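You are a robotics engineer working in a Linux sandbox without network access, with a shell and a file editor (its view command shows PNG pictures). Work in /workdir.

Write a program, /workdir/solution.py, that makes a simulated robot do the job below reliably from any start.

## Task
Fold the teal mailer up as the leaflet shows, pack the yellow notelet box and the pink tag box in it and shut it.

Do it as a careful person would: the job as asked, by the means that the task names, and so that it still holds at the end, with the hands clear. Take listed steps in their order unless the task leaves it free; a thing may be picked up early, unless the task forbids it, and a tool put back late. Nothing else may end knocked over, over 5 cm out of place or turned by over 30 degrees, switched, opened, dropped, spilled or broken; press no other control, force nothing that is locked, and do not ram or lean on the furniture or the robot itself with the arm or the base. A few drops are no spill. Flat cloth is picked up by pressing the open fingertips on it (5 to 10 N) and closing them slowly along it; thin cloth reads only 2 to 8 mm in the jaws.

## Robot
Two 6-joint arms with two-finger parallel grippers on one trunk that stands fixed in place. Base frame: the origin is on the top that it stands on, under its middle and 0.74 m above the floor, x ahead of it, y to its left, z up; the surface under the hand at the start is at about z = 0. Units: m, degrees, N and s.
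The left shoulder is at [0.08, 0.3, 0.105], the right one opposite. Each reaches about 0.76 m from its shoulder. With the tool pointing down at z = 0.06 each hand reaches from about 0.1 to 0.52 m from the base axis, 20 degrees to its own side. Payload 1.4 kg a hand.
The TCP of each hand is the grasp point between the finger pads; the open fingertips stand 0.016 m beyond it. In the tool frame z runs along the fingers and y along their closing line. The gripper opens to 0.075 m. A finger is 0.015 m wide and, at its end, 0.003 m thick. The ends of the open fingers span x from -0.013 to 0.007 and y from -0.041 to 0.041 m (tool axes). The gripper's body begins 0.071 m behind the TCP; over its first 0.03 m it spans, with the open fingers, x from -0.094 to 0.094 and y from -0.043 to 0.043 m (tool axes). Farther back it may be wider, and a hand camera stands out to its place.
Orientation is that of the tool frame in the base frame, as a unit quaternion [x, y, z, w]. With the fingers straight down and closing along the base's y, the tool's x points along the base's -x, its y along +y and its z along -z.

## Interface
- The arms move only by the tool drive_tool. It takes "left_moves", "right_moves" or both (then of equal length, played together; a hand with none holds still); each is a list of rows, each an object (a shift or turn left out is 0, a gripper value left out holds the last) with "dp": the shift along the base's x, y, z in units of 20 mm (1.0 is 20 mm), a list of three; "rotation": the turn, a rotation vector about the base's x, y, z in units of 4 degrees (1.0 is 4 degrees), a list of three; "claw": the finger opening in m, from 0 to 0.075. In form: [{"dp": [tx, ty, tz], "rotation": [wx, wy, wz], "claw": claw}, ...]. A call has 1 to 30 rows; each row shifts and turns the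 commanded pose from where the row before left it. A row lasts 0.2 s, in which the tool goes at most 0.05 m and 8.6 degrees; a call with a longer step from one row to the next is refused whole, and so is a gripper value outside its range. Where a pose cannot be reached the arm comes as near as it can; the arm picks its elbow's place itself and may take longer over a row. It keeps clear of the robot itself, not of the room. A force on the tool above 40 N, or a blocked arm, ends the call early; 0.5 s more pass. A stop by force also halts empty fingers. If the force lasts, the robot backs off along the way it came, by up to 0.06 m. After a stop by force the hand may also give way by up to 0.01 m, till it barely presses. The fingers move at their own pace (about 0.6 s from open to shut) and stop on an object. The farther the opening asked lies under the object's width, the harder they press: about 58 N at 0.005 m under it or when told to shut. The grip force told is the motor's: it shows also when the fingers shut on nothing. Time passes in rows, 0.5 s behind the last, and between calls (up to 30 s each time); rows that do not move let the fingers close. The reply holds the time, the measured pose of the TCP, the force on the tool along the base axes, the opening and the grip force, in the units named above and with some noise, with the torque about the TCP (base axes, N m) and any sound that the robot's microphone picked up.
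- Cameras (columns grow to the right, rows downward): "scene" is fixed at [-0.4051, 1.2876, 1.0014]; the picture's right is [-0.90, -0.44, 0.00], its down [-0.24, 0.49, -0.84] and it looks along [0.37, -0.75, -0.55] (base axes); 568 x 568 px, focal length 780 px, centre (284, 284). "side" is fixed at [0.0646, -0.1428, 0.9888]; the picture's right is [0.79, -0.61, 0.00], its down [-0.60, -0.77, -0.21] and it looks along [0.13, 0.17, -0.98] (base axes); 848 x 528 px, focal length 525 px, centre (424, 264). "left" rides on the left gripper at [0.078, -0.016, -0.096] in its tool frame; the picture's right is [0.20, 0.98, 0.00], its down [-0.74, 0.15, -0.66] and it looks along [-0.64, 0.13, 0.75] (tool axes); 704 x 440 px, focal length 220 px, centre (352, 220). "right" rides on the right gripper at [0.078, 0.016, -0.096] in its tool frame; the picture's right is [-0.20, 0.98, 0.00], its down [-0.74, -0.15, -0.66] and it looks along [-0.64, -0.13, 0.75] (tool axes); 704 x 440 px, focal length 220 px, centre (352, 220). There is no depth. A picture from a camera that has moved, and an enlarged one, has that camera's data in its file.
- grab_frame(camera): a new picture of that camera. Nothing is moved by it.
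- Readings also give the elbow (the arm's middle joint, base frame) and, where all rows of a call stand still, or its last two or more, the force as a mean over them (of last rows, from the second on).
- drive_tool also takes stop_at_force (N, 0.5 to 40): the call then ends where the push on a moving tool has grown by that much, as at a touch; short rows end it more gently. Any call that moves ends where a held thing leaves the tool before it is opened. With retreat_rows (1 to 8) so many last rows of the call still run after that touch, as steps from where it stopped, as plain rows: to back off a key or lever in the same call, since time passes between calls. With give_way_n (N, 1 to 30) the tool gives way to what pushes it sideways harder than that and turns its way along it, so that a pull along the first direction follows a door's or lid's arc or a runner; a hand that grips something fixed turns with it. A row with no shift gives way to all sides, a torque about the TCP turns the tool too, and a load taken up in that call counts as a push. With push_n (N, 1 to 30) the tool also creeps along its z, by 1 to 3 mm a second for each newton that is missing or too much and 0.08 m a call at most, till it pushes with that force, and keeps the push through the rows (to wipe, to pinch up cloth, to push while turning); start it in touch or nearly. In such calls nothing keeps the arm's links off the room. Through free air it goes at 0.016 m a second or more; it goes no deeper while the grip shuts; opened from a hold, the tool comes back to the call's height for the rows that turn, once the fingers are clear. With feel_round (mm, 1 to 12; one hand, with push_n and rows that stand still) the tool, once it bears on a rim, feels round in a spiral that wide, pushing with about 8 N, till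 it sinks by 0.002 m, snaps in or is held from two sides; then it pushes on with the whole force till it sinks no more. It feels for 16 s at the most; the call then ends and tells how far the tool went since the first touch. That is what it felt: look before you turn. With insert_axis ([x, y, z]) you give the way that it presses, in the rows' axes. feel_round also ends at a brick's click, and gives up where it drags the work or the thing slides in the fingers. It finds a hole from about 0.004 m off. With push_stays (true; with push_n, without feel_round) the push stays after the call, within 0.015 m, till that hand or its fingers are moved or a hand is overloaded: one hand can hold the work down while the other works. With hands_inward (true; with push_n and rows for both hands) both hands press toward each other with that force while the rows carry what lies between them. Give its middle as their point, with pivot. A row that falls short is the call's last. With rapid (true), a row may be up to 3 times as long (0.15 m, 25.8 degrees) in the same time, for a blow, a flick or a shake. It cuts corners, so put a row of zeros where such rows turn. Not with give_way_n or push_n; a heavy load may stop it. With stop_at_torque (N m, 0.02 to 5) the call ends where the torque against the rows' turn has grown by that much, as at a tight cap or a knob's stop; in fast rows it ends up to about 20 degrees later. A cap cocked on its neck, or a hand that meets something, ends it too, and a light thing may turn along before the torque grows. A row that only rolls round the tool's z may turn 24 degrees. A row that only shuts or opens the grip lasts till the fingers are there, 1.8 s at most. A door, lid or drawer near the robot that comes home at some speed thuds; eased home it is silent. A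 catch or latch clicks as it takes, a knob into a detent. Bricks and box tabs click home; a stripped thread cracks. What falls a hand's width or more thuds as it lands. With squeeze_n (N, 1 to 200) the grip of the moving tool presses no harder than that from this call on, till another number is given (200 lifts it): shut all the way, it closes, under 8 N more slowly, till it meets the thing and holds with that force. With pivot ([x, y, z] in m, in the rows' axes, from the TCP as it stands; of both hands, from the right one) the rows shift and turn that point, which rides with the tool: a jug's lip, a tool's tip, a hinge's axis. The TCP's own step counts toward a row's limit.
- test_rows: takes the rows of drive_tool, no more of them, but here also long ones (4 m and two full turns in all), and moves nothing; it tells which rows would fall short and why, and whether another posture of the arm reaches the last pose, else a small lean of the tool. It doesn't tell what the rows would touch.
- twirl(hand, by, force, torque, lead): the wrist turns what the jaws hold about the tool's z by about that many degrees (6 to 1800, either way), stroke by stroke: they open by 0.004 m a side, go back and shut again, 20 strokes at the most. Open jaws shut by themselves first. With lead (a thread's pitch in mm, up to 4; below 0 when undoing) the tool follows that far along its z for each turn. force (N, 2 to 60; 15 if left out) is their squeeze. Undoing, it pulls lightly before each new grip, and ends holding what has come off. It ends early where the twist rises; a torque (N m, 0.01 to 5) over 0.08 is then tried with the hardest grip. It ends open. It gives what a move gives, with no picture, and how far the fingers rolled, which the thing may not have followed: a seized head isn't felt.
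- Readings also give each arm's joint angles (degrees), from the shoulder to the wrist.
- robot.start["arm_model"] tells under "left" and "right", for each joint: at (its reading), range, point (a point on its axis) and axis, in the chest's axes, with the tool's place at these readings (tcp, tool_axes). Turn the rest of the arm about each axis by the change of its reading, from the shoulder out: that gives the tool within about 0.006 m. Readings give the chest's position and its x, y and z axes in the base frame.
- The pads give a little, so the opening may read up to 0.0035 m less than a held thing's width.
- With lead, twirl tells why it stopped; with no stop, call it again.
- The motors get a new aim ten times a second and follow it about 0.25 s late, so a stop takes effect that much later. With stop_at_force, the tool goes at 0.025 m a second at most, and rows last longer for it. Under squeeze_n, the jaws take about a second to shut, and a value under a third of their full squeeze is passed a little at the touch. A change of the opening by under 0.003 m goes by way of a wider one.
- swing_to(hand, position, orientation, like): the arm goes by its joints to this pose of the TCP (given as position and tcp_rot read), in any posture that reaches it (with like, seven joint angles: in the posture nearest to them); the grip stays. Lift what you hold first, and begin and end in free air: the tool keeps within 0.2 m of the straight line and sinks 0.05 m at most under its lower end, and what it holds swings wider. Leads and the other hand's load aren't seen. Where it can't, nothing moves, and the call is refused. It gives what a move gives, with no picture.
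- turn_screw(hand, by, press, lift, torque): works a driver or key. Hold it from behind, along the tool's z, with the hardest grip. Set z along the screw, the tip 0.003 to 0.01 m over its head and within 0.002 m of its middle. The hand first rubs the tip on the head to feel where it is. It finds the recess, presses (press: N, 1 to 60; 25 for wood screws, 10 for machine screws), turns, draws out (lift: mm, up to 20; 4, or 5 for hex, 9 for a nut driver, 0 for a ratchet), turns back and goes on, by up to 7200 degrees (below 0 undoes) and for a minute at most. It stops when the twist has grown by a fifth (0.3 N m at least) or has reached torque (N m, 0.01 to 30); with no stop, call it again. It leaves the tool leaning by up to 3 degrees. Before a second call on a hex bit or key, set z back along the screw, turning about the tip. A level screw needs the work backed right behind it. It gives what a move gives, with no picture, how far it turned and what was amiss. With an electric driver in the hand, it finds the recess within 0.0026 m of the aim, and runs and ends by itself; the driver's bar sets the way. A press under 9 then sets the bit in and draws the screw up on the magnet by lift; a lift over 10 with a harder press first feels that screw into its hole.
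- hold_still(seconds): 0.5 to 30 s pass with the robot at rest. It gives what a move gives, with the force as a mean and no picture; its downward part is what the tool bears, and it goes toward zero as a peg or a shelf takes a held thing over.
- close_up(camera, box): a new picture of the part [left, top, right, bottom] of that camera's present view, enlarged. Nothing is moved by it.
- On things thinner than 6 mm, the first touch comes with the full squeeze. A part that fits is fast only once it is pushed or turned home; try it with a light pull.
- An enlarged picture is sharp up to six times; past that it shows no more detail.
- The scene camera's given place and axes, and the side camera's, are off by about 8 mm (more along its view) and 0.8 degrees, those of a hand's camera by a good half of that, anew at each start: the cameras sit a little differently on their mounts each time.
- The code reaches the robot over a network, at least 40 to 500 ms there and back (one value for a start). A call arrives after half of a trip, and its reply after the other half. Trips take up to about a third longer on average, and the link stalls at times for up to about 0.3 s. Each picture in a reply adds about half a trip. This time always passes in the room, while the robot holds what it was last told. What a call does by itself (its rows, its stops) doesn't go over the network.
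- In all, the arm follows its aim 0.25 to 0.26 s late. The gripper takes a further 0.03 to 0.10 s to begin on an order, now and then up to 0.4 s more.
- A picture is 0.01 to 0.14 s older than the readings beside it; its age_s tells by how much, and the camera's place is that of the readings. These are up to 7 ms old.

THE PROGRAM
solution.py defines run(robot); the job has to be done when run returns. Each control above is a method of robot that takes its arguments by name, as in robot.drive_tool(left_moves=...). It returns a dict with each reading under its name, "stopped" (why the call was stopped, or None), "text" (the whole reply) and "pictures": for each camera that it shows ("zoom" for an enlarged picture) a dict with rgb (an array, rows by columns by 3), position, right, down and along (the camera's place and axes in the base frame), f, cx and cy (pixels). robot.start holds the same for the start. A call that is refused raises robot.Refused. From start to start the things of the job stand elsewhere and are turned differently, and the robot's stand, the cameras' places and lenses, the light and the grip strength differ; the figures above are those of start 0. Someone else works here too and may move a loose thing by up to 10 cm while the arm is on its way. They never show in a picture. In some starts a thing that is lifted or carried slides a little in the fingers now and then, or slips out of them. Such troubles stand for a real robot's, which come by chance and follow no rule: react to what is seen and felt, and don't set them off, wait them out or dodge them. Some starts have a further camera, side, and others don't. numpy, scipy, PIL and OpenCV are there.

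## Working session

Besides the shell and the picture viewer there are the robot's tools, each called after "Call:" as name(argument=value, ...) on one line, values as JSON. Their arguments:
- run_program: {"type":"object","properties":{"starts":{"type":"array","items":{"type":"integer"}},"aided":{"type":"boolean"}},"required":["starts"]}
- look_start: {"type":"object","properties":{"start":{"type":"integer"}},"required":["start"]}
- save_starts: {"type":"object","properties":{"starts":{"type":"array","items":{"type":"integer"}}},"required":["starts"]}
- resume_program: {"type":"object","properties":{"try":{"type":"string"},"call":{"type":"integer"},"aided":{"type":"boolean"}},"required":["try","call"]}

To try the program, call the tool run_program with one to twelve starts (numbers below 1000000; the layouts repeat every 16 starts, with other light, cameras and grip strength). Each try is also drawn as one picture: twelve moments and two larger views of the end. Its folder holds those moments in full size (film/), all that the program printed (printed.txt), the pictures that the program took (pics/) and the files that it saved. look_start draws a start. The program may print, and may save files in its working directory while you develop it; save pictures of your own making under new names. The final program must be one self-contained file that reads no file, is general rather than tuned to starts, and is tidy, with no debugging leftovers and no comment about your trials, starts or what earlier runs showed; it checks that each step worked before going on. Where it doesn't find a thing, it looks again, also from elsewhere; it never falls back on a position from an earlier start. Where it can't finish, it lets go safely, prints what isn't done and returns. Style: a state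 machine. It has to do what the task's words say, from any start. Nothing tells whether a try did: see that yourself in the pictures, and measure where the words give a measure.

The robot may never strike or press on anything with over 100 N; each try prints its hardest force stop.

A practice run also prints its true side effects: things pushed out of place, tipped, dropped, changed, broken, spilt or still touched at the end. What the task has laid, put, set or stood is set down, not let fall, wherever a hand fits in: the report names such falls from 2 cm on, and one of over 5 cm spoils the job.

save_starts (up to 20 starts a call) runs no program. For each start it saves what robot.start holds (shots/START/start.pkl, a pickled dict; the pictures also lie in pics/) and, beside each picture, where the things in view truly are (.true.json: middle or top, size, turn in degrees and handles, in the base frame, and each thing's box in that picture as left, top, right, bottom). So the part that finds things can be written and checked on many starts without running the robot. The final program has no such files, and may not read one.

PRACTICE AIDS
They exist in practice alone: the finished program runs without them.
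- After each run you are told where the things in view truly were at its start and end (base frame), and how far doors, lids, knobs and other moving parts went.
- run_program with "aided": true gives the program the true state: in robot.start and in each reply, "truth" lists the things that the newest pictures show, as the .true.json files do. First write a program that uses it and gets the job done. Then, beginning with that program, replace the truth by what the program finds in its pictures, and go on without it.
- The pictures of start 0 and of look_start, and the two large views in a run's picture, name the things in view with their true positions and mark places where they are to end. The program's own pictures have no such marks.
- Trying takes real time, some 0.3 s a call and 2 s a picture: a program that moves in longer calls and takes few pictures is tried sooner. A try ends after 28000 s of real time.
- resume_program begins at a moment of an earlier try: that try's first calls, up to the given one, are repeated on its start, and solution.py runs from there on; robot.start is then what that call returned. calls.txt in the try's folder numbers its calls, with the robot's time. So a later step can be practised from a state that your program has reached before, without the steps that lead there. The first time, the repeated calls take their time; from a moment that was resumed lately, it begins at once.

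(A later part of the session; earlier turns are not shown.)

```bash
cd /workdir && cat src/c_mailer.py src/d_room.py src/e_sight.py
```

```text
# ---------------------------------------------------------------- the mailer
# Its frame lies on the table under the middle of its floor: x along the front wall, y toward the lid.
# A side is -1 (left) or 1 (right), an end -1 (front) or 1 (back). Its measures are in mm.

CARD = 3.0
END_FOLD, SIDE_FOLD, EAR_FOLD, WING_FOLD = 56.5, 88.3, 85.0, 77.0
RIM_FOLD, LINER_FOLD, LINER_EDGE = 146.4, 153.1, 208.8
LID_FOLD, TUCK_FOLD = 114.4, 224.0
SIDES = ENDS = (-1, 1)
WALL_NAME = {-1: "front wall", 1: "back wall"}
SIDE_NAME = {-1: "left", 1: "right"}


def ear_name(side, end):
    return f"{SIDE_NAME[side]} {WALL_NAME[end].split()[0]} ear"


def strip_names(side):
    return [f"{SIDE_NAME[side]} {part}" for part in ("outer wall", "wall top", "inner wall")]


def wing_name(side):
    return f"{SIDE_NAME[side]} lid wing"


class Panel:
    """A piece of the blank. It lies outward of its fold and turns up about it."""

    def __init__(self, parent, outward, fold, corners):
        corners = np.array(corners, float)
        following = np.roll(corners, -1, 0)
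        if np.sum(corners[:, 0] * following[:, 1] - corners[:, 1] * following[:, 0]) < 0:
            corners = corners[::-1]
        self.parent, self.corners = parent, corners * MM
        self.axis = np.cross(outward, EZ)
        self.pivot = (fold * outward + CARD / 2 * EZ) * MM


def cut_blank():
    def mirrored(half, axis):
        flip = (-1, 1) if axis == 0 else (1, -1)
        return np.vstack([half, np.array(half)[::-1] * flip])

    wall = [(85.3, END_FOLD), (85.3, LID_FOLD)]
    notch = [(10.7, LID_FOLD), (7.6, 106.8), (2.5, 104.0)]
    ear = [(EAR_FOLD, 59.5), (133, 59.8), (137, 63.9), (137, 96.6), (112.3, 110.3), (EAR_FOLD, 112.3)]
    wing = [(WING_FOLD, 117), (84.6, 118.7), (91.3, 121.7), (101.3, 128.7), (113, 142.8), (125.7, 162.8),
            (125.7, 200.3), (WING_FOLD, 217.6)]
    tuck = [(72.5, TUCK_FOLD), (72.5, 252), (70.8, 261), (66, 268.8), (58.5, 273.7), (50, 275.5)]
    strip = [(SIDE_FOLD, [(SIDE_FOLD, END_FOLD), (93.6, 57.8), (RIM_FOLD, 57.8)]),
             (RIM_FOLD, [(RIM_FOLD, 53.5), (LINER_FOLD, 53.5)]),
             (LINER_FOLD, [(LINER_FOLD, 53.3), (LINER_EDGE, 50.8)])]
    panels = {"floor": Panel(None, EY, 0, mirrored([(SIDE_FOLD, -END_FOLD), (SIDE_FOLD, END_FOLD)], 0)),
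              "front wall": Panel("floor", -EY, END_FOLD, mirrored(wall + notch, 0) * (1, -1)),
              "back wall": Panel("floor", EY, END_FOLD, mirrored(wall, 0)),
              "lid": Panel("back wall", EY, LID_FOLD, mirrored([(77.5, LID_FOLD), (77.5, TUCK_FOLD)], 0)),
              "tuck flap": Panel("lid", EY, TUCK_FOLD, mirrored(tuck, 0))}
    for side in SIDES:
        for end in ENDS:
            panels[ear_name(side, end)] = Panel(WALL_NAME[end], side * EX, EAR_FOLD, np.array(ear) * (side, end))
        panels[wing_name(side)] = Panel("lid", side * EX, WING_FOLD, np.array(wing) * (side, 1))
        parent = "floor"
        for name, (fold, half) in zip(strip_names(side), strip):
            panels[name] = Panel(parent, side * EX, fold, mirrored(half, 1) * (side, 1))
            parent = name
    return panels


PANELS = cut_blank()


def about(name, angle):
    """The motion of turning by an angle about a panel's fold."""
    panel = PANELS[name]
    R = turn(panel.axis, angle)
    return pose(panel.pivot - R @ panel.pivot, R)


def panel_poses(folds):
    """Where each panel has gone from its place in the flat blank, for fold angles in degrees.

    The floor's own angle is that by which it is tipped up about its front edge.
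    """
    poses = {"floor": about("front wall", -folds.get("floor", 0))}
    for name, panel in PANELS.items():
        if panel.parent:
            poses[name] = poses[panel.parent] @ about(name, folds.get(name, 0))
    return poses


# ---------------------------------------------------------------- clearance

FINGER_BALLS = np.array([(-1, 1, 12, 5), (-4, 3, -8, 8), (-18, 3, -6, 5), (-4, 7, -32, 9), (-22, 7, -26, 9),
                         (-39, 7, -28, 7), (-6, 11, -57, 12), (-32, 11, -55, 12), (-58, 11, -52, 11),
                         (-85, 11, -63, 11)]) * MM
PALM_BALLS = np.array([(x, y, -81, 13) for x in (-86, -59, -32, -6) for y in (-30, 0, 30)] +
                      [(-44, 0, z, 31) for z in (-115, -145)] + [(5, 0, -114, 10), (42, 0, -110, 14)]) * MM
FINGERS = 2 * len(FINGER_BALLS)
HAND = FINGERS + len(PALM_BALLS) + 1
UPPER_ARM = slice(HAND, HAND + 6)
LINK_RADIUS = 0.046
WRIST_BALLS = np.array([(37, 9, 33), (0, -2, 32), (-30, -16, 25)]) * MM
POST_FOOT, POST_TOP = np.array([-0.007, -0.002, 0.098]), np.array([-0.147, 0, 0.5])
POST_DRUMS = (0.063, 0.054), (0.041, 0.098)  # radius and height
POLE_RADIUS = 0.032
ARM_DRUM, ARM_PLATE = (0.04, 0.166), (0.05, 0.117, 0.045)
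UNREACHABLE = -1.0
DETOURS = (0, 0, 40), (0, 0, 90), (-40, 0, 15), (-60, 0, 60), (0, 0, 150)


def hull(arm, q, opening, camera=0.026):
    """Balls (x, y, z, radius) that fill fingers, palm, camera, links and what is carried."""
    T, P, A = arm.chain(q)
    finger = FINGER_BALLS + (0, opening / 2, 0, 0)
    hand = np.vstack([finger, finger * (1, -1, 1, 1), PALM_BALLS, np.r_[arm.mount[:3, 3], camera]])
    hand[:, :3] = carry(T, hand[:, :3])
    links = np.vstack([np.linspace(P[1], P[2], 6), np.linspace(P[2], P[3], 7), (P[3] + P[4]) / 2])
    wrist = P[4] + WRIST_BALLS[:, :2] @ [A[4], unit(P[3] - P[4] - 0.04 * A[4])]
    return np.vstack([hand, np.c_[links, np.full(len(links), LINK_RADIUS)], np.c_[wrist, WRIST_BALLS[:, 2]],
                      np.c_[carry(T, arm.load[:, :3]), arm.load[:, 3]]])


def ball_gap(a, b):
    return (np.linalg.norm(a[:, None, :3] - b[None, :, :3], axis=2) - a[:, None, 3] - b[None, :, 3]).min()


def drum_gap(balls, foot, radius, height):
    aside = np.linalg.norm(balls[:, :2] - foot[:2], axis=1) - radius
    return (np.hypot(np.maximum(aside, 0), np.maximum(balls[:, 2] - height, 0)) - balls[:, 3]).min()


def post_gap(balls):
    pole = POST_TOP - POST_FOOT
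    d = balls[:, :3] - POST_FOOT
    d -= np.clip(d @ pole / (pole @ pole), 0, 2)[:, None] * pole
    return min([(np.linalg.norm(d, axis=1) - POLE_RADIUS - balls[:, 3]).min()] +
               [drum_gap(balls, POST_FOOT, *drum) for drum in POST_DRUMS])


def base_gap(balls, foot):
    d = np.maximum(np.abs(balls[:, :3] - foot) - ARM_PLATE, 0)
    return min((np.linalg.norm(d, axis=1) - balls[:, 3]).min(), drum_gap(balls, foot, *ARM_DRUM))


def within(points, corners):
    """Which points of a plane lie in a polygon."""
    sides = np.roll(corners, -1, 0) - corners
    d = points[:, None, :2] - corners
    level = (d[..., 1] < 0) != (d[..., 1] < sides[:, 1])
    return (level & (d[..., 0] < d[..., 1] * sides[:, 0] / (sides[:, 1] + 1e-15))).sum(1) % 2 == 1


def plate_gap(balls, T, corners, thickness):
    """Gap to a plate whose underside has these corners in the plane z = 0 of the pose T."""
    X = carry(inverse(T), balls[:, :3])
    sides = np.roll(corners, -1, 0) - corners
    d = X[:, None, :2] - corners
    along = np.clip((d * sides).sum(2) / ((sides * sides).sum(1) + 1e-12), 0, 1)
    aside = np.linalg.norm(d - along[..., None] * sides, axis=2).min(1)
    over = np.maximum(np.abs(X[:, 2] - thickness / 2) - thickness / 2, 0)
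    return (np.hypot(np.where(within(X, corners), 0, aside), over) - balls[:, 3]).min()


def rectangle(length, width):
    return np.array([(1, 1), (-1, 1), (-1, -1), (1, -1)]) * (length / 2, width / 2)


class Stance:
    """An arm at one pose: the space it truly fills, and that which the robot's own guard reckons with."""

    def __init__(self, arm, q, opening, force=np.zeros(3)):
        told = q + arm.torques(q, force) / STIFFNESS
        self.arm, self.q = arm, q
        self.true = hull(arm, q + arm.bend(q, 0), opening, 0.016) + np.r_[arm.error[BASE], 0]
        self.told = hull(arm, told, opening)
        self.slack = min(arm.slack(q), arm.slack(told))

    def own_gap(self):
        """The least gap to the table, the post, the arms' bases and the joints' ends (a degree for 3 mm)."""
        foot = self.arm.foot
        gaps = [3 * MM * (self.slack - 1), (self.true[FINGERS:, 2] - self.true[FINGERS:, 3]).min()]
        for balls in (self.true, self.told):
            gaps += [post_gap(balls), base_gap(balls[:HAND], foot), base_gap(balls[:HAND], foot * (1, -1, 1))]
        gaps.append(ball_gap(self.told[:HAND], self.told[UPPER_ARM]) - 0.003)
        return min(gaps)

    def gap_to(self, other):
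        return min(ball_gap(self.true, other.true), ball_gap(self.told, other.told))


class Room:
    """Knows what stands where, and finds free ways for the hands."""

    def __init__(self, body):
        self.body = body
        self.plates = {}                     # name: (pose, corners, thickness)

    def stances(self, hand, poses, opening, force=np.zeros(3)):
        """The arm at each of the poses, or None if one is out of reach."""
        arm, q, found = self.body.arms[hand], None, []
        for T in poses:
            q, miss = arm.reach(T, q)
            if miss > 1e-3:
                return None
            found.append(Stance(arm, q, opening, force))
        return found

    def now(self, hand):
        arm = self.body.arms[hand]
        stance = Stance(arm, arm.q, arm.width)
        stance.told = hull(arm, arm.aim, arm.width)
        return stance

    def gap(self, stances, plates=(), others=()):
        """The least gap of the stances to the robot, to the plates and to the other arm's stances."""
        if stances is None:
            return UNREACHABLE
        balls = np.vstack([s.true for s in stances])
        return min([s.own_gap() for s in stances] + [plate_gap(balls, *plate) for plate in plates] +
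                   [s.gap_to(o) for s in stances for o in others])

    def way(self, hand, goal, opening, plates):
        """Poses that lead to the goal, as clear of everything as can be, and their least gap."""
        arm, start = self.body.arms[hand], self.body.where(hand)
        other = [self.now(partner(hand))]
        first, (last, miss) = arm.q, arm.reach(goal)
        if miss > 1e-3:
            raise Trouble(f"the {hand} hand cannot reach")

        def least(qs):
            return self.gap([Stance(arm, q, opening) for q in qs], plates, other)

        def beside(T, shift):
            q, miss = arm.reach(shifted(T, np.array(shift) * MM))
            return [np.clip(q, arm.limits[:, 0] + 0.05, arm.limits[:, 1] - 0.05)] if miss < 1e-3 else []

        enough = min(0.012, least([first]) - 0.002, least([last]) - 0.002)
        rest = [arm.reach(rest_pose(arm))[0]]
        routes = [[]]
        for shift in DETOURS:
            up, down = beside(start, shift), beside(goal, shift)
            routes += [down, up, up + down]
        routes += [rest] + [beside(start, shift) + rest + beside(goal, shift) for shift in DETOURS[1:]]
        best = None
        for route in routes:
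            knots = [first] + route + [last]
            qs = np.vstack([np.linspace(a, b, int(np.abs(b - a).max() / 0.09) + 3) for a, b in zip(knots, knots[1:])])
            found = least(qs), knots
            if best is None or found[0] > best[0]:
                best = found
            if found[0] >= enough:
                break
        return [T for a, b in zip(best[1], best[1][1:]) for T in arm.sweep(a, b)], best[0]


def partner(hand):
    return HANDS[1 - HANDS.index(hand)]


def facing(along, x_axis):
    """The tool's orientation from the way its fingers point and the side its camera is on."""
    z = unit(along)
    x = unit(x_axis - z * np.dot(x_axis, z))
    return np.stack([x, np.cross(z, x), z], 1)


def rest_pose(arm):
    out = EX
    return pose(arm.foot + 0.2 * out + 0.19 * EZ, facing(0.55 * out - EZ, -out))


# ---------------------------------------------------------------- sight

FIXED_BALLS = np.vstack([np.c_[np.linspace(POST_FOOT, POST_TOP, 12), np.full(12, POLE_RADIUS)],
                         [(*POST_FOOT[:2], 0.03, 0.066)],
                         [(0.06, y, z, 0.05) for y in (-0.3, 0.3) for z in (0.03, 0.08, 0.13)]])
ROUGH, FINE = (0.02, 0.07), (0.0012, 0.004)  # how far a hand may be from where it is thought to be, in m and radians
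CELL = 0.005                                 # of the map of the table
MAP_X, MAP_Y = np.arange(-0.3, 0.95, CELL), np.arange(-0.75, 0.75, CELL)


def white_point(pictures):
    """A camera's colour cast, from the greyish things that fill most of its pictures."""
    rgb = np.vstack([picture["rgb"][::5, ::5].reshape(-1, 3) for picture in pictures]).astype(float)
    rgb = rgb[(rgb.min(1) > 50) & (rgb.max(1) < 245) & (rgb.min(1) > 0.68 * rgb.max(1))]
    return np.median(rgb / rgb.mean(1, keepdims=True), 0) if len(rgb) else np.ones(3)


def colour_layers(rgb):
    """How much each pixel has of each colour: 0 on grey and wood, about 1 on the thing."""
    r, g, b = cv2.split(cv2.GaussianBlur(rgb.astype(np.float32), (0, 0), 0.7))
    return {"teal": (g - r) / (g + r + 12) / 0.36,
            "yellow": (g - b - np.abs(r - g)) / (g + b + 30) / 0.11,
            "pink": (r - g - 1.5 * np.maximum(g - b, 0)) / (r + g + 30) / 0.15}


def rim(corners, step=0.004):
    """Points along a polygon's sides, the direction of the side at each and its outward normal."""
    points, directions = [], []
    for a, b in zip(corners, np.roll(corners, -1, 0)):
        count = int(np.linalg.norm(b - a) / step)
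        points += [a + (b - a) * (k + 0.5) / count for k in range(count)]
        directions += [unit(b - a)] * count
    along = np.c_[directions, np.zeros(len(points))]
    return np.c_[points, np.zeros(len(points))], along, np.cross(along, EZ)


class View:
    """A picture, the pose of the tool that bore its camera, and the balls of the robot that hide things in it."""

    def __init__(self, picture, white, tool_pose, mount, balls):
        self.picture, self.tool, self.mount = picture, tool_pose, mount
        self.layers = colour_layers(picture["rgb"] / white)
        self.size = np.array(picture["rgb"].shape[1::-1])
        balls = np.vstack([balls, FIXED_BALLS])
        centres = carry(inverse(self.camera()), balls[:, :3])
        self.balls = np.c_[centres, balls[:, 3]][np.linalg.norm(centres, axis=1) > balls[:, 3] + 0.01]

    def camera(self, nudge=np.zeros(6)):
        return pose(self.tool[:3, 3] + nudge[:3], exp_rot(nudge[3:]) @ self.tool[:3, :3]) @ self.mount

    def rays(self, pixels):
        return np.c_[(pixels - (self.picture["cx"], self.picture["cy"])) / self.picture["f"], np.ones(len(pixels))]

    def value(self, colour, pixels):
        return map_coordinates(self.layers[colour], [pixels[..., 1] - 0.5, pixels[..., 0] - 0.5], order=1, cval=np.nan)

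    def shows(self, X):
        """Which points, given in the camera's frame, lie in the picture and are not behind the robot."""
        shown = (X[:, 2] > 0.03) & (np.abs(project(self.picture, X) - self.size / 2) < self.size / 2 - 2).all(1)
        X = X[shown]
        far = np.linalg.norm(X, axis=1, keepdims=True)
        along = X / far @ self.balls[:, :3].T
        aside = (self.balls[:, :3] ** 2).sum(1) - along ** 2
        shown[shown] = ~((along > 0) & (along < far) & (aside < self.balls[:, 3] ** 2)).any(1)
        return shown

    def depths(self, plates, camera, pixels):
        """How deep the plates lie at these pixels; infinite where there is none."""
        rays, depths = self.rays(pixels), np.full(len(pixels), np.inf)
        for T, corners, thickness in plates:
            C = inverse(T) @ camera
            local = rays @ C[:3, :3].T
            t = (np.clip(C[2, 3], 0, thickness) - C[2, 3]) / (local[:, 2] + 1e-12)
            hit = (t > 0) & within(C[:3, 3] + t[:, None] * local, corners)
            depths[hit] = np.minimum(depths[hit], t[hit])
        return depths

    def outline(self, plates, camera):
        """Points on the outline of the plates: the plate of each, its place on that, its pixel and outward normal."""
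        parts = []
        for index, (T, corners, thickness) in enumerate(plates):
            points, along, out = rim(corners)
            points[:, 2] = np.clip((inverse(T) @ camera)[2, 3], 0, thickness)
            X = [carry(inverse(camera) @ T, points + MM * d) for d in (0, along, out)]
            parts.append((np.full(len(points), index), points, *X))
        index, points, *X = (np.concatenate(column) for column in zip(*parts))
        spots, further, outward = (project(self.picture, x) for x in X)
        normals = (further - spots)[:, ::-1] * (1, -1)
        lengths = np.linalg.norm(normals, axis=1, keepdims=True) + 1e-9
        normals *= np.sign((normals * (outward - spots)).sum(1, keepdims=True)) / lengths
        keep = self.shows(X[0]) & (lengths[:, 0] > 0.15)
        for beyond in (2.5, 6):
            keep[keep] = np.isinf(self.depths(plates, camera, (spots + beyond * normals)[keep]))
        return index[keep], points[keep], spots[keep], normals[keep]

    def edges(self, colour, spots, normals, reach):
        """How far along each normal the colour ends; NaN where it does not within reach (pixels)."""
        steps = np.arange(-reach - 3, reach + 3.1, 0.5)
        v = self.value(colour, spots[:, None] + normals[:, None] * steps[:, None])
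        steps = steps[6:-6]
        drop = np.nan_to_num(np.where((v[:, :-12] > 0.55) & (v[:, 12:] < 0.35), v[:, 4:-8] - v[:, 8:-4], 0))
        best = np.argmax(np.minimum(drop, 0.8) * np.exp(-0.5 * (steps / reach) ** 2), 1)
        most = drop[np.arange(len(best)), best]
        weights = np.maximum(drop - most[:, None] / 2, 0) * (np.abs(steps - steps[best, None]) <= 2)
        return np.where(most > 0.25, weights @ steps / (weights.sum(1) + 1e-9), np.nan)

    def filling(self, colour, plates, camera):
        """How many pixels of a grid should show the plates, and how many of them have their colour."""
        pixels = np.mgrid[2:self.size[0]:4, 2:self.size[1]:4].reshape(2, -1).T.astype(float)
        depths = self.depths(plates, camera, pixels)
        pixels, depths = pixels[np.isfinite(depths)], depths[np.isfinite(depths)]
        pixels = pixels[self.shows(self.rays(pixels) * depths[:, None])]
        return np.array([len(pixels), (self.value(colour, pixels) > 0.4).sum()])


class Fit:
    """Lays a model's outline on the edges of a colour. The model makes plates from numbers of the given spread."""

    def __init__(self, views, colour, model, spread, play=FINE, reaches=(20, 14, 9, 6, 4, 3)):
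        self.views, self.colour, self.model, self.count = views, colour, model, len(spread)
        self.scale = np.r_[spread, np.tile(np.repeat(play, 3), len(views))]
        x = np.zeros(len(self.scale))
        for reach in reaches:
            self.match(x, reach)
            for _ in range(3):
                misses = self.misses(x)
                J = np.stack([self.misses(x + 1e-4 * e) - misses for e in np.eye(len(x))], 1) / 1e-4
                weighted = J.T / (1 + (misses / max(0.6, reach / 5)) ** 2) / max(1, reach / 5) ** 2
                self.sureness = weighted @ J
                x -= np.linalg.solve(self.sureness + np.eye(len(x)), weighted @ misses + x)
        self.hits = int((np.abs(self.misses(x)) < 1.5).sum())
        self.numbers, self.cameras = (x * self.scale)[:self.count], self.placed(x)[1]
        self.nudges = (x * self.scale)[self.count:].reshape(-1, 6)
        self.plates = model(self.numbers)

    def placed(self, x):
        x = x * self.scale
        return x[:self.count], [view.camera(nudge) for view, nudge in zip(self.views, x[self.count:].reshape(-1, 6))]

    def match(self, x, reach):
        numbers, cameras = self.placed(x)
        plates = self.model(numbers)
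        self.pairs, self.wanted = [], 0
        for view, camera in zip(self.views, cameras):
            index, points, spots, normals = view.outline(plates, camera)
            ends = view.edges(self.colour, spots, normals, reach)
            found = np.isfinite(ends)
            self.wanted += len(ends)
            self.pairs.append((index[found], points[found], (spots + ends[:, None] * normals)[found], normals[found]))

    def misses(self, x):
        numbers, cameras = self.placed(x)
        poses, misses = np.array([plate[0] for plate in self.model(numbers)]), []
        for view, camera, (index, points, edges, normals) in zip(self.views, cameras, self.pairs):
            T = (inverse(camera) @ poses)[index]
            spots = project(view.picture, np.einsum("nij,nj->ni", T[:, :3, :3], points) + T[:, :3, 3])
            misses.append(((spots - edges) * normals).sum(1))
        return np.concatenate(misses)

    def share(self):
        """The share of the outline that lies on edges."""
        return self.hits / max(self.wanted, 1)

    def filled(self):
        """The share of the model that has the colour."""
        wanted, found = sum(view.filling(self.colour, self.plates, camera) for view, camera in zip(self.views, self.cameras))
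        return found / max(wanted, 1)


def table_map(views, colour, height):
    """Seen from above at a height: up to 1 where the views show the colour, down to -1 where they do not."""
    X = np.stack(np.meshgrid(MAP_X, MAP_Y, [height], indexing="ij"), -1).reshape(-1, 3)
    votes, weights = np.zeros(len(X)), np.zeros(len(X))
    for view in views:
        local = carry(inverse(view.camera()), X)
        shown = view.shows(local)
        steep = (view.camera()[2, 3] / np.linalg.norm(local[shown], axis=1)) ** 2
        votes[shown] += steep * np.where(view.value(colour, project(view.picture, local[shown])) > 0.5, 1, -1)
        weights[shown] += steep
    return (votes / (weights + 0.03)).reshape(len(MAP_X), -1).astype(np.float32)


def best_places(seen, polygons, yaws, count):
    """Where a flat shape lies best on the map, with the colour inside it and none in a band around."""
    half = int(max(np.abs(np.linalg.norm(p, axis=1)).max() for p in polygons) / CELL) + 6
    seen, found = cv2.copyMakeBorder(seen, half, half, half, half, cv2.BORDER_CONSTANT), []
    for yaw in np.radians(yaws):
        shape = np.zeros((2 * half + 1,) * 2, np.float32)
        for polygon in polygons:
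            cells = polygon @ spin(EZ, yaw)[:2, :2].T / CELL + half
            cv2.fillPoly(shape, [np.round(16 * cells[:, ::-1]).astype(np.int32)], 1.0, shift=4)
        band = cv2.dilate(shape, np.ones((9, 9))) - shape
        scores = cv2.filter2D(seen, -1, shape) + cv2.filter2D(np.maximum(seen, 0), -1, 0.5 * shape - 1.5 * band)
        _, score, _, (j, i) = cv2.minMaxLoc(scores[half:-half, half:-half])
        found.append((score / shape.sum(), flat_pose(MAP_X[i], MAP_Y[j], yaw)))
    chosen = []
    for score, place in sorted(found, key=lambda f: -f[0]):
        if score > 0.1 and all(np.abs(gap(place, other) / np.repeat((0.04, 0.4), 3)).max() > 1 for other in chosen):
            chosen.append(place)
    return chosen[:count]
```

```bash
cd /workdir && cat src/f_hands.py src/g_walls.py
```

```text
# ---------------------------------------------------------------- hand moves in the mailer's frame

def sin(degrees):
    return np.sin(np.radians(degrees))


def cos(degrees):
    return np.cos(np.radians(degrees))


def tool(side, tilt=0, lean=0, roll=0, yaw=0):
    """A hand that comes from one side, its camera outward and its jaws closing along y.

    Roll turns the camera to the front; tilt takes the wrist out to that side, lean takes it to the front.
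    """
    return (turn(EZ, yaw) @ turn(EX, lean) @ turn(EY, side * tilt) @ turn(EZ, -side * roll) @
            facing(-EZ, side * EX))


def at(point, R, toward=None, opening=0.0):
    """The pose that puts the fingertips at a point (mm), or the tip of the finger that lies toward a direction."""
    offset = TIP_POINT if toward is None else TIP_POINT + EY * np.sign(R[:, 1] @ toward) * opening / 2
    return pose(np.array(point, float) * MM - R @ offset + 0.005 * abs(R[2, 0]) * EZ, R)


def grip_on(u, v, way, flip=1):
    """The pose that pinches the flat blank at a point (mm), the wrist lying that way (degrees) from it."""
    back = np.array([cos(way), sin(way), 0])
    R = facing(-back, flip * np.cross(EZ, back))
    return pose(np.array([u, v, CARD / 2]) * MM - R @ TIP_POINT, R)


def between(rows, count):
    """Rows of numbers with that many steps from each to the next."""
    rows = np.array(rows, float)
    return np.vstack([np.linspace(a, b, count + 1)[1:] for a, b in zip(rows, rows[1:])])


def best_of(options, score):
    """The option with the highest score, and that score."""
    scores = [score(option) for option in options]
    return options[int(np.argmax(scores))], max(scores)


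class Hands:
    """Moves the hands round the mailer, whose place and folds it keeps."""

    def __init__(self, robot):
        self.robot = robot
        self.body = Body(robot)
        self.room = Room(self.body)
        self.place = np.eye(4)
        self.folds = {name: 0.0 for name in PANELS}

    def card(self, folds=None, place=None, names=PANELS):
        """The mailer's panels as plates."""
        poses = panel_poses(self.folds if folds is None else {**self.folds, **folds})
        place = self.place if place is None else place
        return [(place @ poses[name], PANELS[name].corners, CARD * MM) for name in names]

    def things(self):
        return list(self.room.plates.values())

    def stances(self, hand, poses, opening=0.0, force=(0, 0, 0), place=None):
        place = self.place if place is None else place
        return self.room.stances(hand, [place @ T for T in poses], opening, place[:3, :3] @ force)

    def here(self, hand):
        return inverse(self.place) @ self.body.where(hand)

    def tip(self, hand, toward=None):
        """Where the fingertips are (mm), or the tip of the finger that lies toward a direction."""
        T = self.here(hand)
        return (T[:3, 3] - at((0, 0, 0), T[:3, :3], toward, self.body.arms[hand].claw)[:3, 3]) / MM

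    def run(self, paths, claws=None, pushes=None, still=0, leeway=0.0, point=TIP_POINT):
        """Runs poses, and forces to push with, given in the mailer's frame. It may end a leeway (m) short."""
        why = self.body.follow({h: [self.place @ T for T in path] for h, path in paths.items()}, claws or {},
                               {h: np.array(f, float) @ self.place[:3, :3].T for h, f in (pushes or {}).items()},
                               still, point)
        if why:
            self.note(why)
        if why and any(np.linalg.norm(gap(self.here(h), path[-1])[:3]) > leeway for h, path in paths.items()):
            raise Trouble(why)

    def trace(self, hand, poses, claw=None, push=None, **options):
        self.run({hand: poses}, None if claw is None else {hand: claw}, None if push is None else {hand: push},
                 **options)

    def slide(self, hand, *goals, speed=0.015, **options):
        self.trace(hand, self.body.line(self.here(hand), goals, speed), **options)

    def travel(self, hand, goal, claw=None):
        """Goes to a pose by a way that is clear of everything."""
        arm = self.body.arms[hand]
        opening = max(arm.width, claw or 0)
        path, _ = self.room.way(hand, self.place @ goal, opening, self.things() + self.card())
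        self.trace(hand, [inverse(self.place) @ T for T in path], claw)

    def rest(self, hand):
        arm = self.body.arms[hand]
        if np.abs(gap(self.body.where(hand), rest_pose(arm))).max() > 0.03:
            self.travel(hand, inverse(self.place) @ rest_pose(arm))
        if np.abs((arm.aim - arm.q) / FRICTION).max() > 1.8:
            self.body.swing(hand, rest_pose(arm))

    def leave(self, hand, *shifts, claw=None):
        self.withdraw(hand, *(shifts or [(0, 0, 50)]), claw=claw)
        self.rest(hand)

    def press(self, hand, T, force, claw, height=0.04):
        """Comes down on a pose from above and keeps pressing there."""
        self.travel(hand, shifted(T, height * EZ), claw)
        heights = np.r_[np.arange(height - 0.012, 0.012, -0.012), 0.012, 0.012, 0.009, 0.006, 0.003, np.zeros(5)]
        shares = np.r_[np.zeros(len(heights) - 4), 0.25, 0.5, 0.75, 1]
        self.trace(hand, [shifted(T, z * EZ) for z in heights], push=np.outer(shares, -force * EZ))

    def withdraw(self, hand, *shifts, claw=None):
        """Stops pushing, and leaves by these shifts (mm)."""
        T = self.here(hand)
        self.body.arms[hand].needs = Arm.needs
        goals = [shifted(T, d * MM) for d in np.cumsum(np.array(shifts, float), 0)]
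        self.trace(hand, [T] * (2 if claw is None else 4) + self.body.line(T, goals, 0.015), claw, leeway=0.03)

    def wait(self, seconds):
        self.body.take(self.robot.hold_still(seconds=seconds))


# ---------------------------------------------------------------- flaps and walls

HOLD = 14.0                                  # N with which a hand holds the card down
BITE = 6.0                                   # N with which a finger bears on an edge to lift it
ROOMY = 0.02                                 # a gap beyond which more is no better
TIGHT = 0.003                                # the least gap that is dared
WORK_PLACE = flat_pose(0.25, 0, -np.pi / 2)
TALL = ("lid", "tuck flap", wing_name(-1), wing_name(1))
HAND_AT = dict(zip(SIDES, HANDS))


class Flap:
    """A panel's fold at one place along it, as the panel that bears it stands. Its measures are in mm."""

    def __init__(self, name, along, length, folds=None):
        panel = PANELS[name]
        T = panel_poses(folds or {})[panel.parent]
        self.name, self.length = name, length
        self.out, self.up = T[:3, :3] @ np.cross(EZ, panel.axis), T[:3, 2]
        self.side = int(np.sign(self.out[0]))
        self.fold = carry(T, panel.pivot * (1, 1, 0) + along * MM * np.abs(panel.axis)) / MM

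    def radial(self, angle):
        return self.out * cos(angle) + self.up * sin(angle)

    def point(self, angle, radius):
        return self.fold + radius * self.radial(angle)

    def pad(self, angle, radius, roll):
        """The open jaws, the outer pad at the flap's edge."""
        return at(self.point(angle, radius), tool(self.side, 7, 0, roll), self.out, 0.06)

    def sweep(self, steps, orient, count=4):
        """Poses and forces of the shut fingers, from rows of angle, share of the length, force and a setting."""
        steps = between(steps, count)
        return ([at(self.point(a, share * self.length), orient(setting)) for a, share, _, setting in steps],
                [force * self.radial(a + 90) for a, _, force, _ in steps])

    def plough(self, roll, lean=0, under=0, count=4):
        """Goes under the flap's lifted edge and folds it right over."""
        return self.sweep([(14 - under, 1.3, 0, 25), (2 - under, 1.25, 0, 25), (5 - under, 0.92, 1, 25),
                           (20, 0.8, 2, 25), (45, 0.82, 2, 22), (70, 0.85, 2, 18), (95, 0.75, 2, 14),
                           (120, 0.72, 2, 12), (145, 0.72, 3, 10), (168, 0.72, 3, 10)],
                          lambda tilt: tool(self.side, tilt, lean, roll), count)


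class Walls(Hands):
    """Raises the front and back walls and folds their ears in."""

    def lift_edge(self, hand, flap, roll, top):
        """Bears on a flat flap's edge with a pad and takes it up by friction. Tells whether it held."""
        def pad(angle, radius, z):
            return shifted(flap.pad(angle, radius, roll), z * MM * EZ)

        def reached():
            return self.tip(hand, flap.out) - flap.fold

        self.press(hand, pad(0, flap.length + 9, -2), 2, 0.06)
        self.trace(hand, [pad(0, flap.length + d, -1) for d in (6, 4, 2, 0, 0, 0)], still=1,
                   push=np.outer([0.3, 0.5, 0.7, 0.9, 1, 1], -BITE * flap.out) - EZ)
        radius, table = reached() @ flap.out, reached()[2]
        self.note(f"seat {radius:.1f} {table:.1f}", hand)
        angles = np.r_[0, 1, 2:12:2, 12:top:3, top]
        self.trace(hand, [pad(a, radius, table) for a in angles], still=1,
                   push=[min(2, 0.6 + a / 3) * flap.radial(a + 90) - BITE * flap.radial(a - 5) for a in angles])
        held = np.hypot(reached() @ flap.out, reached()[2]) > radius - 14
        self.note(f"lifted {held}", hand)
        self.trace(hand, [pad(a, radius + 4, table) for a in np.linspace(top, 25, 6)] + [pad(25, radius + 25, 0)] * 2)
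        return held

    def fold_over(self, hand, flap, sweep, seconds):
        """Pushes a flap over, holds it there and lets it spring back."""
        poses, forces = sweep
        self.trace(hand, poses, push=forces)
        self.wait(seconds)
        self.note("over", hand)
        self.trace(hand, poses[:len(poses) // 2:-2])

    def handle_plan(self):
        """The back ear that is easiest to fold as the blank lies, with the hands' roles and turns."""
        def work(option):
            hand, side, roll = option
            flap = Flap(ear_name(side, 1), 80, 52)
            poses, forces = flap.plough(roll, count=1)
            parts = [self.stances(hand, [flap.pad(0, 61, roll)], 0.06),
                     self.stances(hand, [flap.pad(a, 52, roll) for a in (0, 70)], 0.06, -BITE * flap.out),
                     self.stances(hand, poses, 0, -2 * flap.out),
                     self.stances(hand, [self.ear_grip(side, 155, 0)], 0.05)]
            return None if None in parts else sum(parts, [])

        plans = []
        for option in [(hand, side, roll) for hand in HANDS for side in SIDES for roll in (90, -90)]:
            taken, side = work(option), option[1]
            if taken:
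                holds = [at((-side * u, 82, 2), tool(-side, tilt, 0, roll)) for u in (70, 45) for tilt in (0, 15, 30)
                         for roll in (90, -90, 0)]
                hold, room = best_of(holds, lambda T: min(ROOMY, self.room.gap(
                    self.stances(partner(option[0]), [T], 0, -HOLD * EZ), self.things(), taken)))
                plans.append((min(room, self.room.gap(taken, self.things())), option, hold))
        return max(plans, key=lambda plan: plan[0], default=(UNREACHABLE, None, None))

    def fold_handle(self):
        room, (hand, side, roll), hold = self.handle_plan()
        self.note(f"plan {hand} {side} {roll} room {room * 1000:.0f}")
        flap = Flap(ear_name(side, 1), 80, 52)
        self.rest(hand)
        self.press(partner(hand), hold, HOLD, 0.0)
        if self.lift_edge(hand, flap, roll, 70):
            sweep = flap.plough(roll)
            self.slide(hand, sweep[0][0], claw=0.0, still=2)
            self.fold_over(hand, flap, sweep, 1)
        self.leave(hand, (side * 8, 0, 35))
        self.leave(partner(hand))
        return hand, side

    def ear_grip(self, side, way, wall, ear=90):
        """The pinch on a back ear, at these angles of the wall and the ear."""
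        name = ear_name(side, 1)
        G = grip_on(side * (100 if way > 145 else 115), 86, 90 - side * (way - 90), -side)
        return panel_poses({name: ear, "back wall": wall})[name] @ G

    def pinch(self, hand, T, opening=0.05):
        """Comes along the fingers to a pose and shuts them on the card."""
        self.travel(hand, shifted(T, -0.06 * T[:3, 2]), opening)
        self.slide(hand, T, still=1)
        self.trace(hand, [T] * 5, np.linspace(0.8 * opening, 0, 5), still=2)
        self.note(f"grip {self.body.arms[hand].width}", hand)
        self.body.arms[hand].needs = 0.0008

    def let_go(self, hand, opening=0.04):
        self.leave(hand, -60 * self.here(hand)[:3, 2], claw=opening)

    def drag(self, hand, G, goal):
        """Takes the mailer to a place by the grip G."""
        places = self.body.line(self.place, [goal], 0.01, 3)
        self.trace(hand, [inverse(self.place) @ place @ G for place in places], still=1)
        self.place = goal

    def raise_walls(self, hand, side):
        """By the back ear, raises the back wall and tips the floor up against the held front wall."""
        def grip(wall, floor=0):
            return about("front wall", -floor) @ self.ear_grip(side, 155, wall - floor)

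        self.pinch(hand, grip(0))
        self.trace(hand, [grip(a) for a in range(0, 41, 4)], push=-3 * EZ)
        self.note("raised", hand)
        self.drag(hand, grip(40), WORK_PLACE)
        self.note("dragged", hand)
        other = partner(hand)
        self.trace(hand, [grip(a) for a in (37, 34, 31, 30)], push=-4 * EZ)
        self.folds["back wall"] = 30
        flap = Flap(ear_name(-side, 1), 84, 52, self.folds)
        sweep = flap.plough(90, 15, 11)
        self.travel(other, sweep[0][0], 0.0)
        self.fold_over(other, flap, sweep, 1)
        self.folds[flap.name] = 95
        self.withdraw(other, (-side * 15, -20, 35))
        self.note("second ear", hand)
        self.trace(hand, [grip(a) for a in (33, 36, 40)], push=-3 * EZ)
        self.press(other, at((-side * 100, -92, 2), tool(-side, 15, 20, -35)), HOLD, 0.0)
        self.trace(hand, [grip(max(40, a + 15), a) for a in np.arange(0, 76, 2.5)], push=-2 * EZ)
        self.note("tipped", hand)
        self.wait(12)
        self.trace(hand, [grip(a + 15 + (72 - a) * 0.8, a) for a in np.arange(72, 38, -3)])
        self.folds.update({"floor": 39, "front wall": 39, "back wall": 41})
        self.leave(other, (0, -12, 35))
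        self.trace(hand, [grip(80, a) for a in np.arange(36, -1, -3)], push=-4 * EZ)
        self.note("down", hand)
        self.wait(10)
        self.trace(hand, [grip(a) for a in range(80, 43, -4)], push=-2 * EZ)
        self.folds.update({"floor": 0, "back wall": 44})
        self.let_go(hand)

    def hold_floor(self, side, u=38, v=0):
        """The hand of that side stands on the floor with both fingers."""
        self.press(HAND_AT[side], at((side * u, v, 2), tool(side, 25)), 18, 0.04, 0.05)

    def crease_front(self, side):
        """Folds the front wall so far over that it stays upright."""
        hand, flap = HAND_AT[side], Flap("front wall", side * 58, 58)
        sweep = flap.sweep([(22, 1.35, 0, 0), (12, 1.2, 0, 0), (18, 0.9, 1, 0), (50, 0.85, 2, 0.2), (75, 0.8, 3, 0.45),
                            (100, 0.78, 3, 0.7), (122, 0.78, 4, 0.9), (141, 0.78, 4, 1)],
                           lambda s: tool(side, 14 + 17 * s, 22 - 7 * s, 5 - 30 * s))
        self.travel(hand, sweep[0][0], 0.0)
        self.fold_over(hand, flap, sweep, 20)
        self.folds["front wall"] = 88
        self.withdraw(hand, (0, -12, 35))

    def fold_front_ear(self, side):
        """Pushes low down, where the wall does not give way."""
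        hand, flap = HAND_AT[side], Flap(ear_name(side, -1), -69, 52, self.folds)
        sweep = flap.sweep([(-50, 0.9, 0, -10), (-20, 0.75, 0, 0), (10, 0.75, 1, 10), (40, 0.75, 1, 40), (70, 0.75, 1, 70),
                            (100, 0.75, 1, 100), (130, 0.75, 1, 130), (150, 0.75, 1, 150)],
                           lambda a: tool(side, np.interp(a, (0, 60), (15, 28)), np.interp(a, (10, 130), (43, 0)), 85))
        self.travel(hand, sweep[0][0], 0.0)
        self.fold_over(hand, flap, sweep, 3)
        self.folds[flap.name] = 90
        self.withdraw(hand, (side * 15, 0, 5), (side * 15, 0, 50))

    def nudge_front(self, side):
        """Stands the front wall up again after the ears have pulled it outward."""
        hand, flap = HAND_AT[side], Flap("front wall", side * 50, 58)
        sweep = flap.sweep([(45, 1.2, 0, 0), (40, 0.95, 0, 0), (55, 0.8, 0, 0), (75, 0.75, 1, 0), (92, 0.75, 1.5, 0)],
                           lambda _: tool(side, 24, 24, -10))
        self.travel(hand, sweep[0][0], 0.0)
        self.fold_over(hand, flap, sweep, 3)
        self.folds["front wall"] = 88
        self.withdraw(hand, (0, -12, 0), (0, -5, 35))

    def lift_strip(self, side):
        flap = Flap(strip_names(side)[2], 0, LINER_EDGE - LINER_FOLD + 3)
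        flap.fold -= 3 * flap.out
        self.lift_edge(HAND_AT[side], flap, 90, 75)
        self.withdraw(HAND_AT[side], (0, 0, 40))
```

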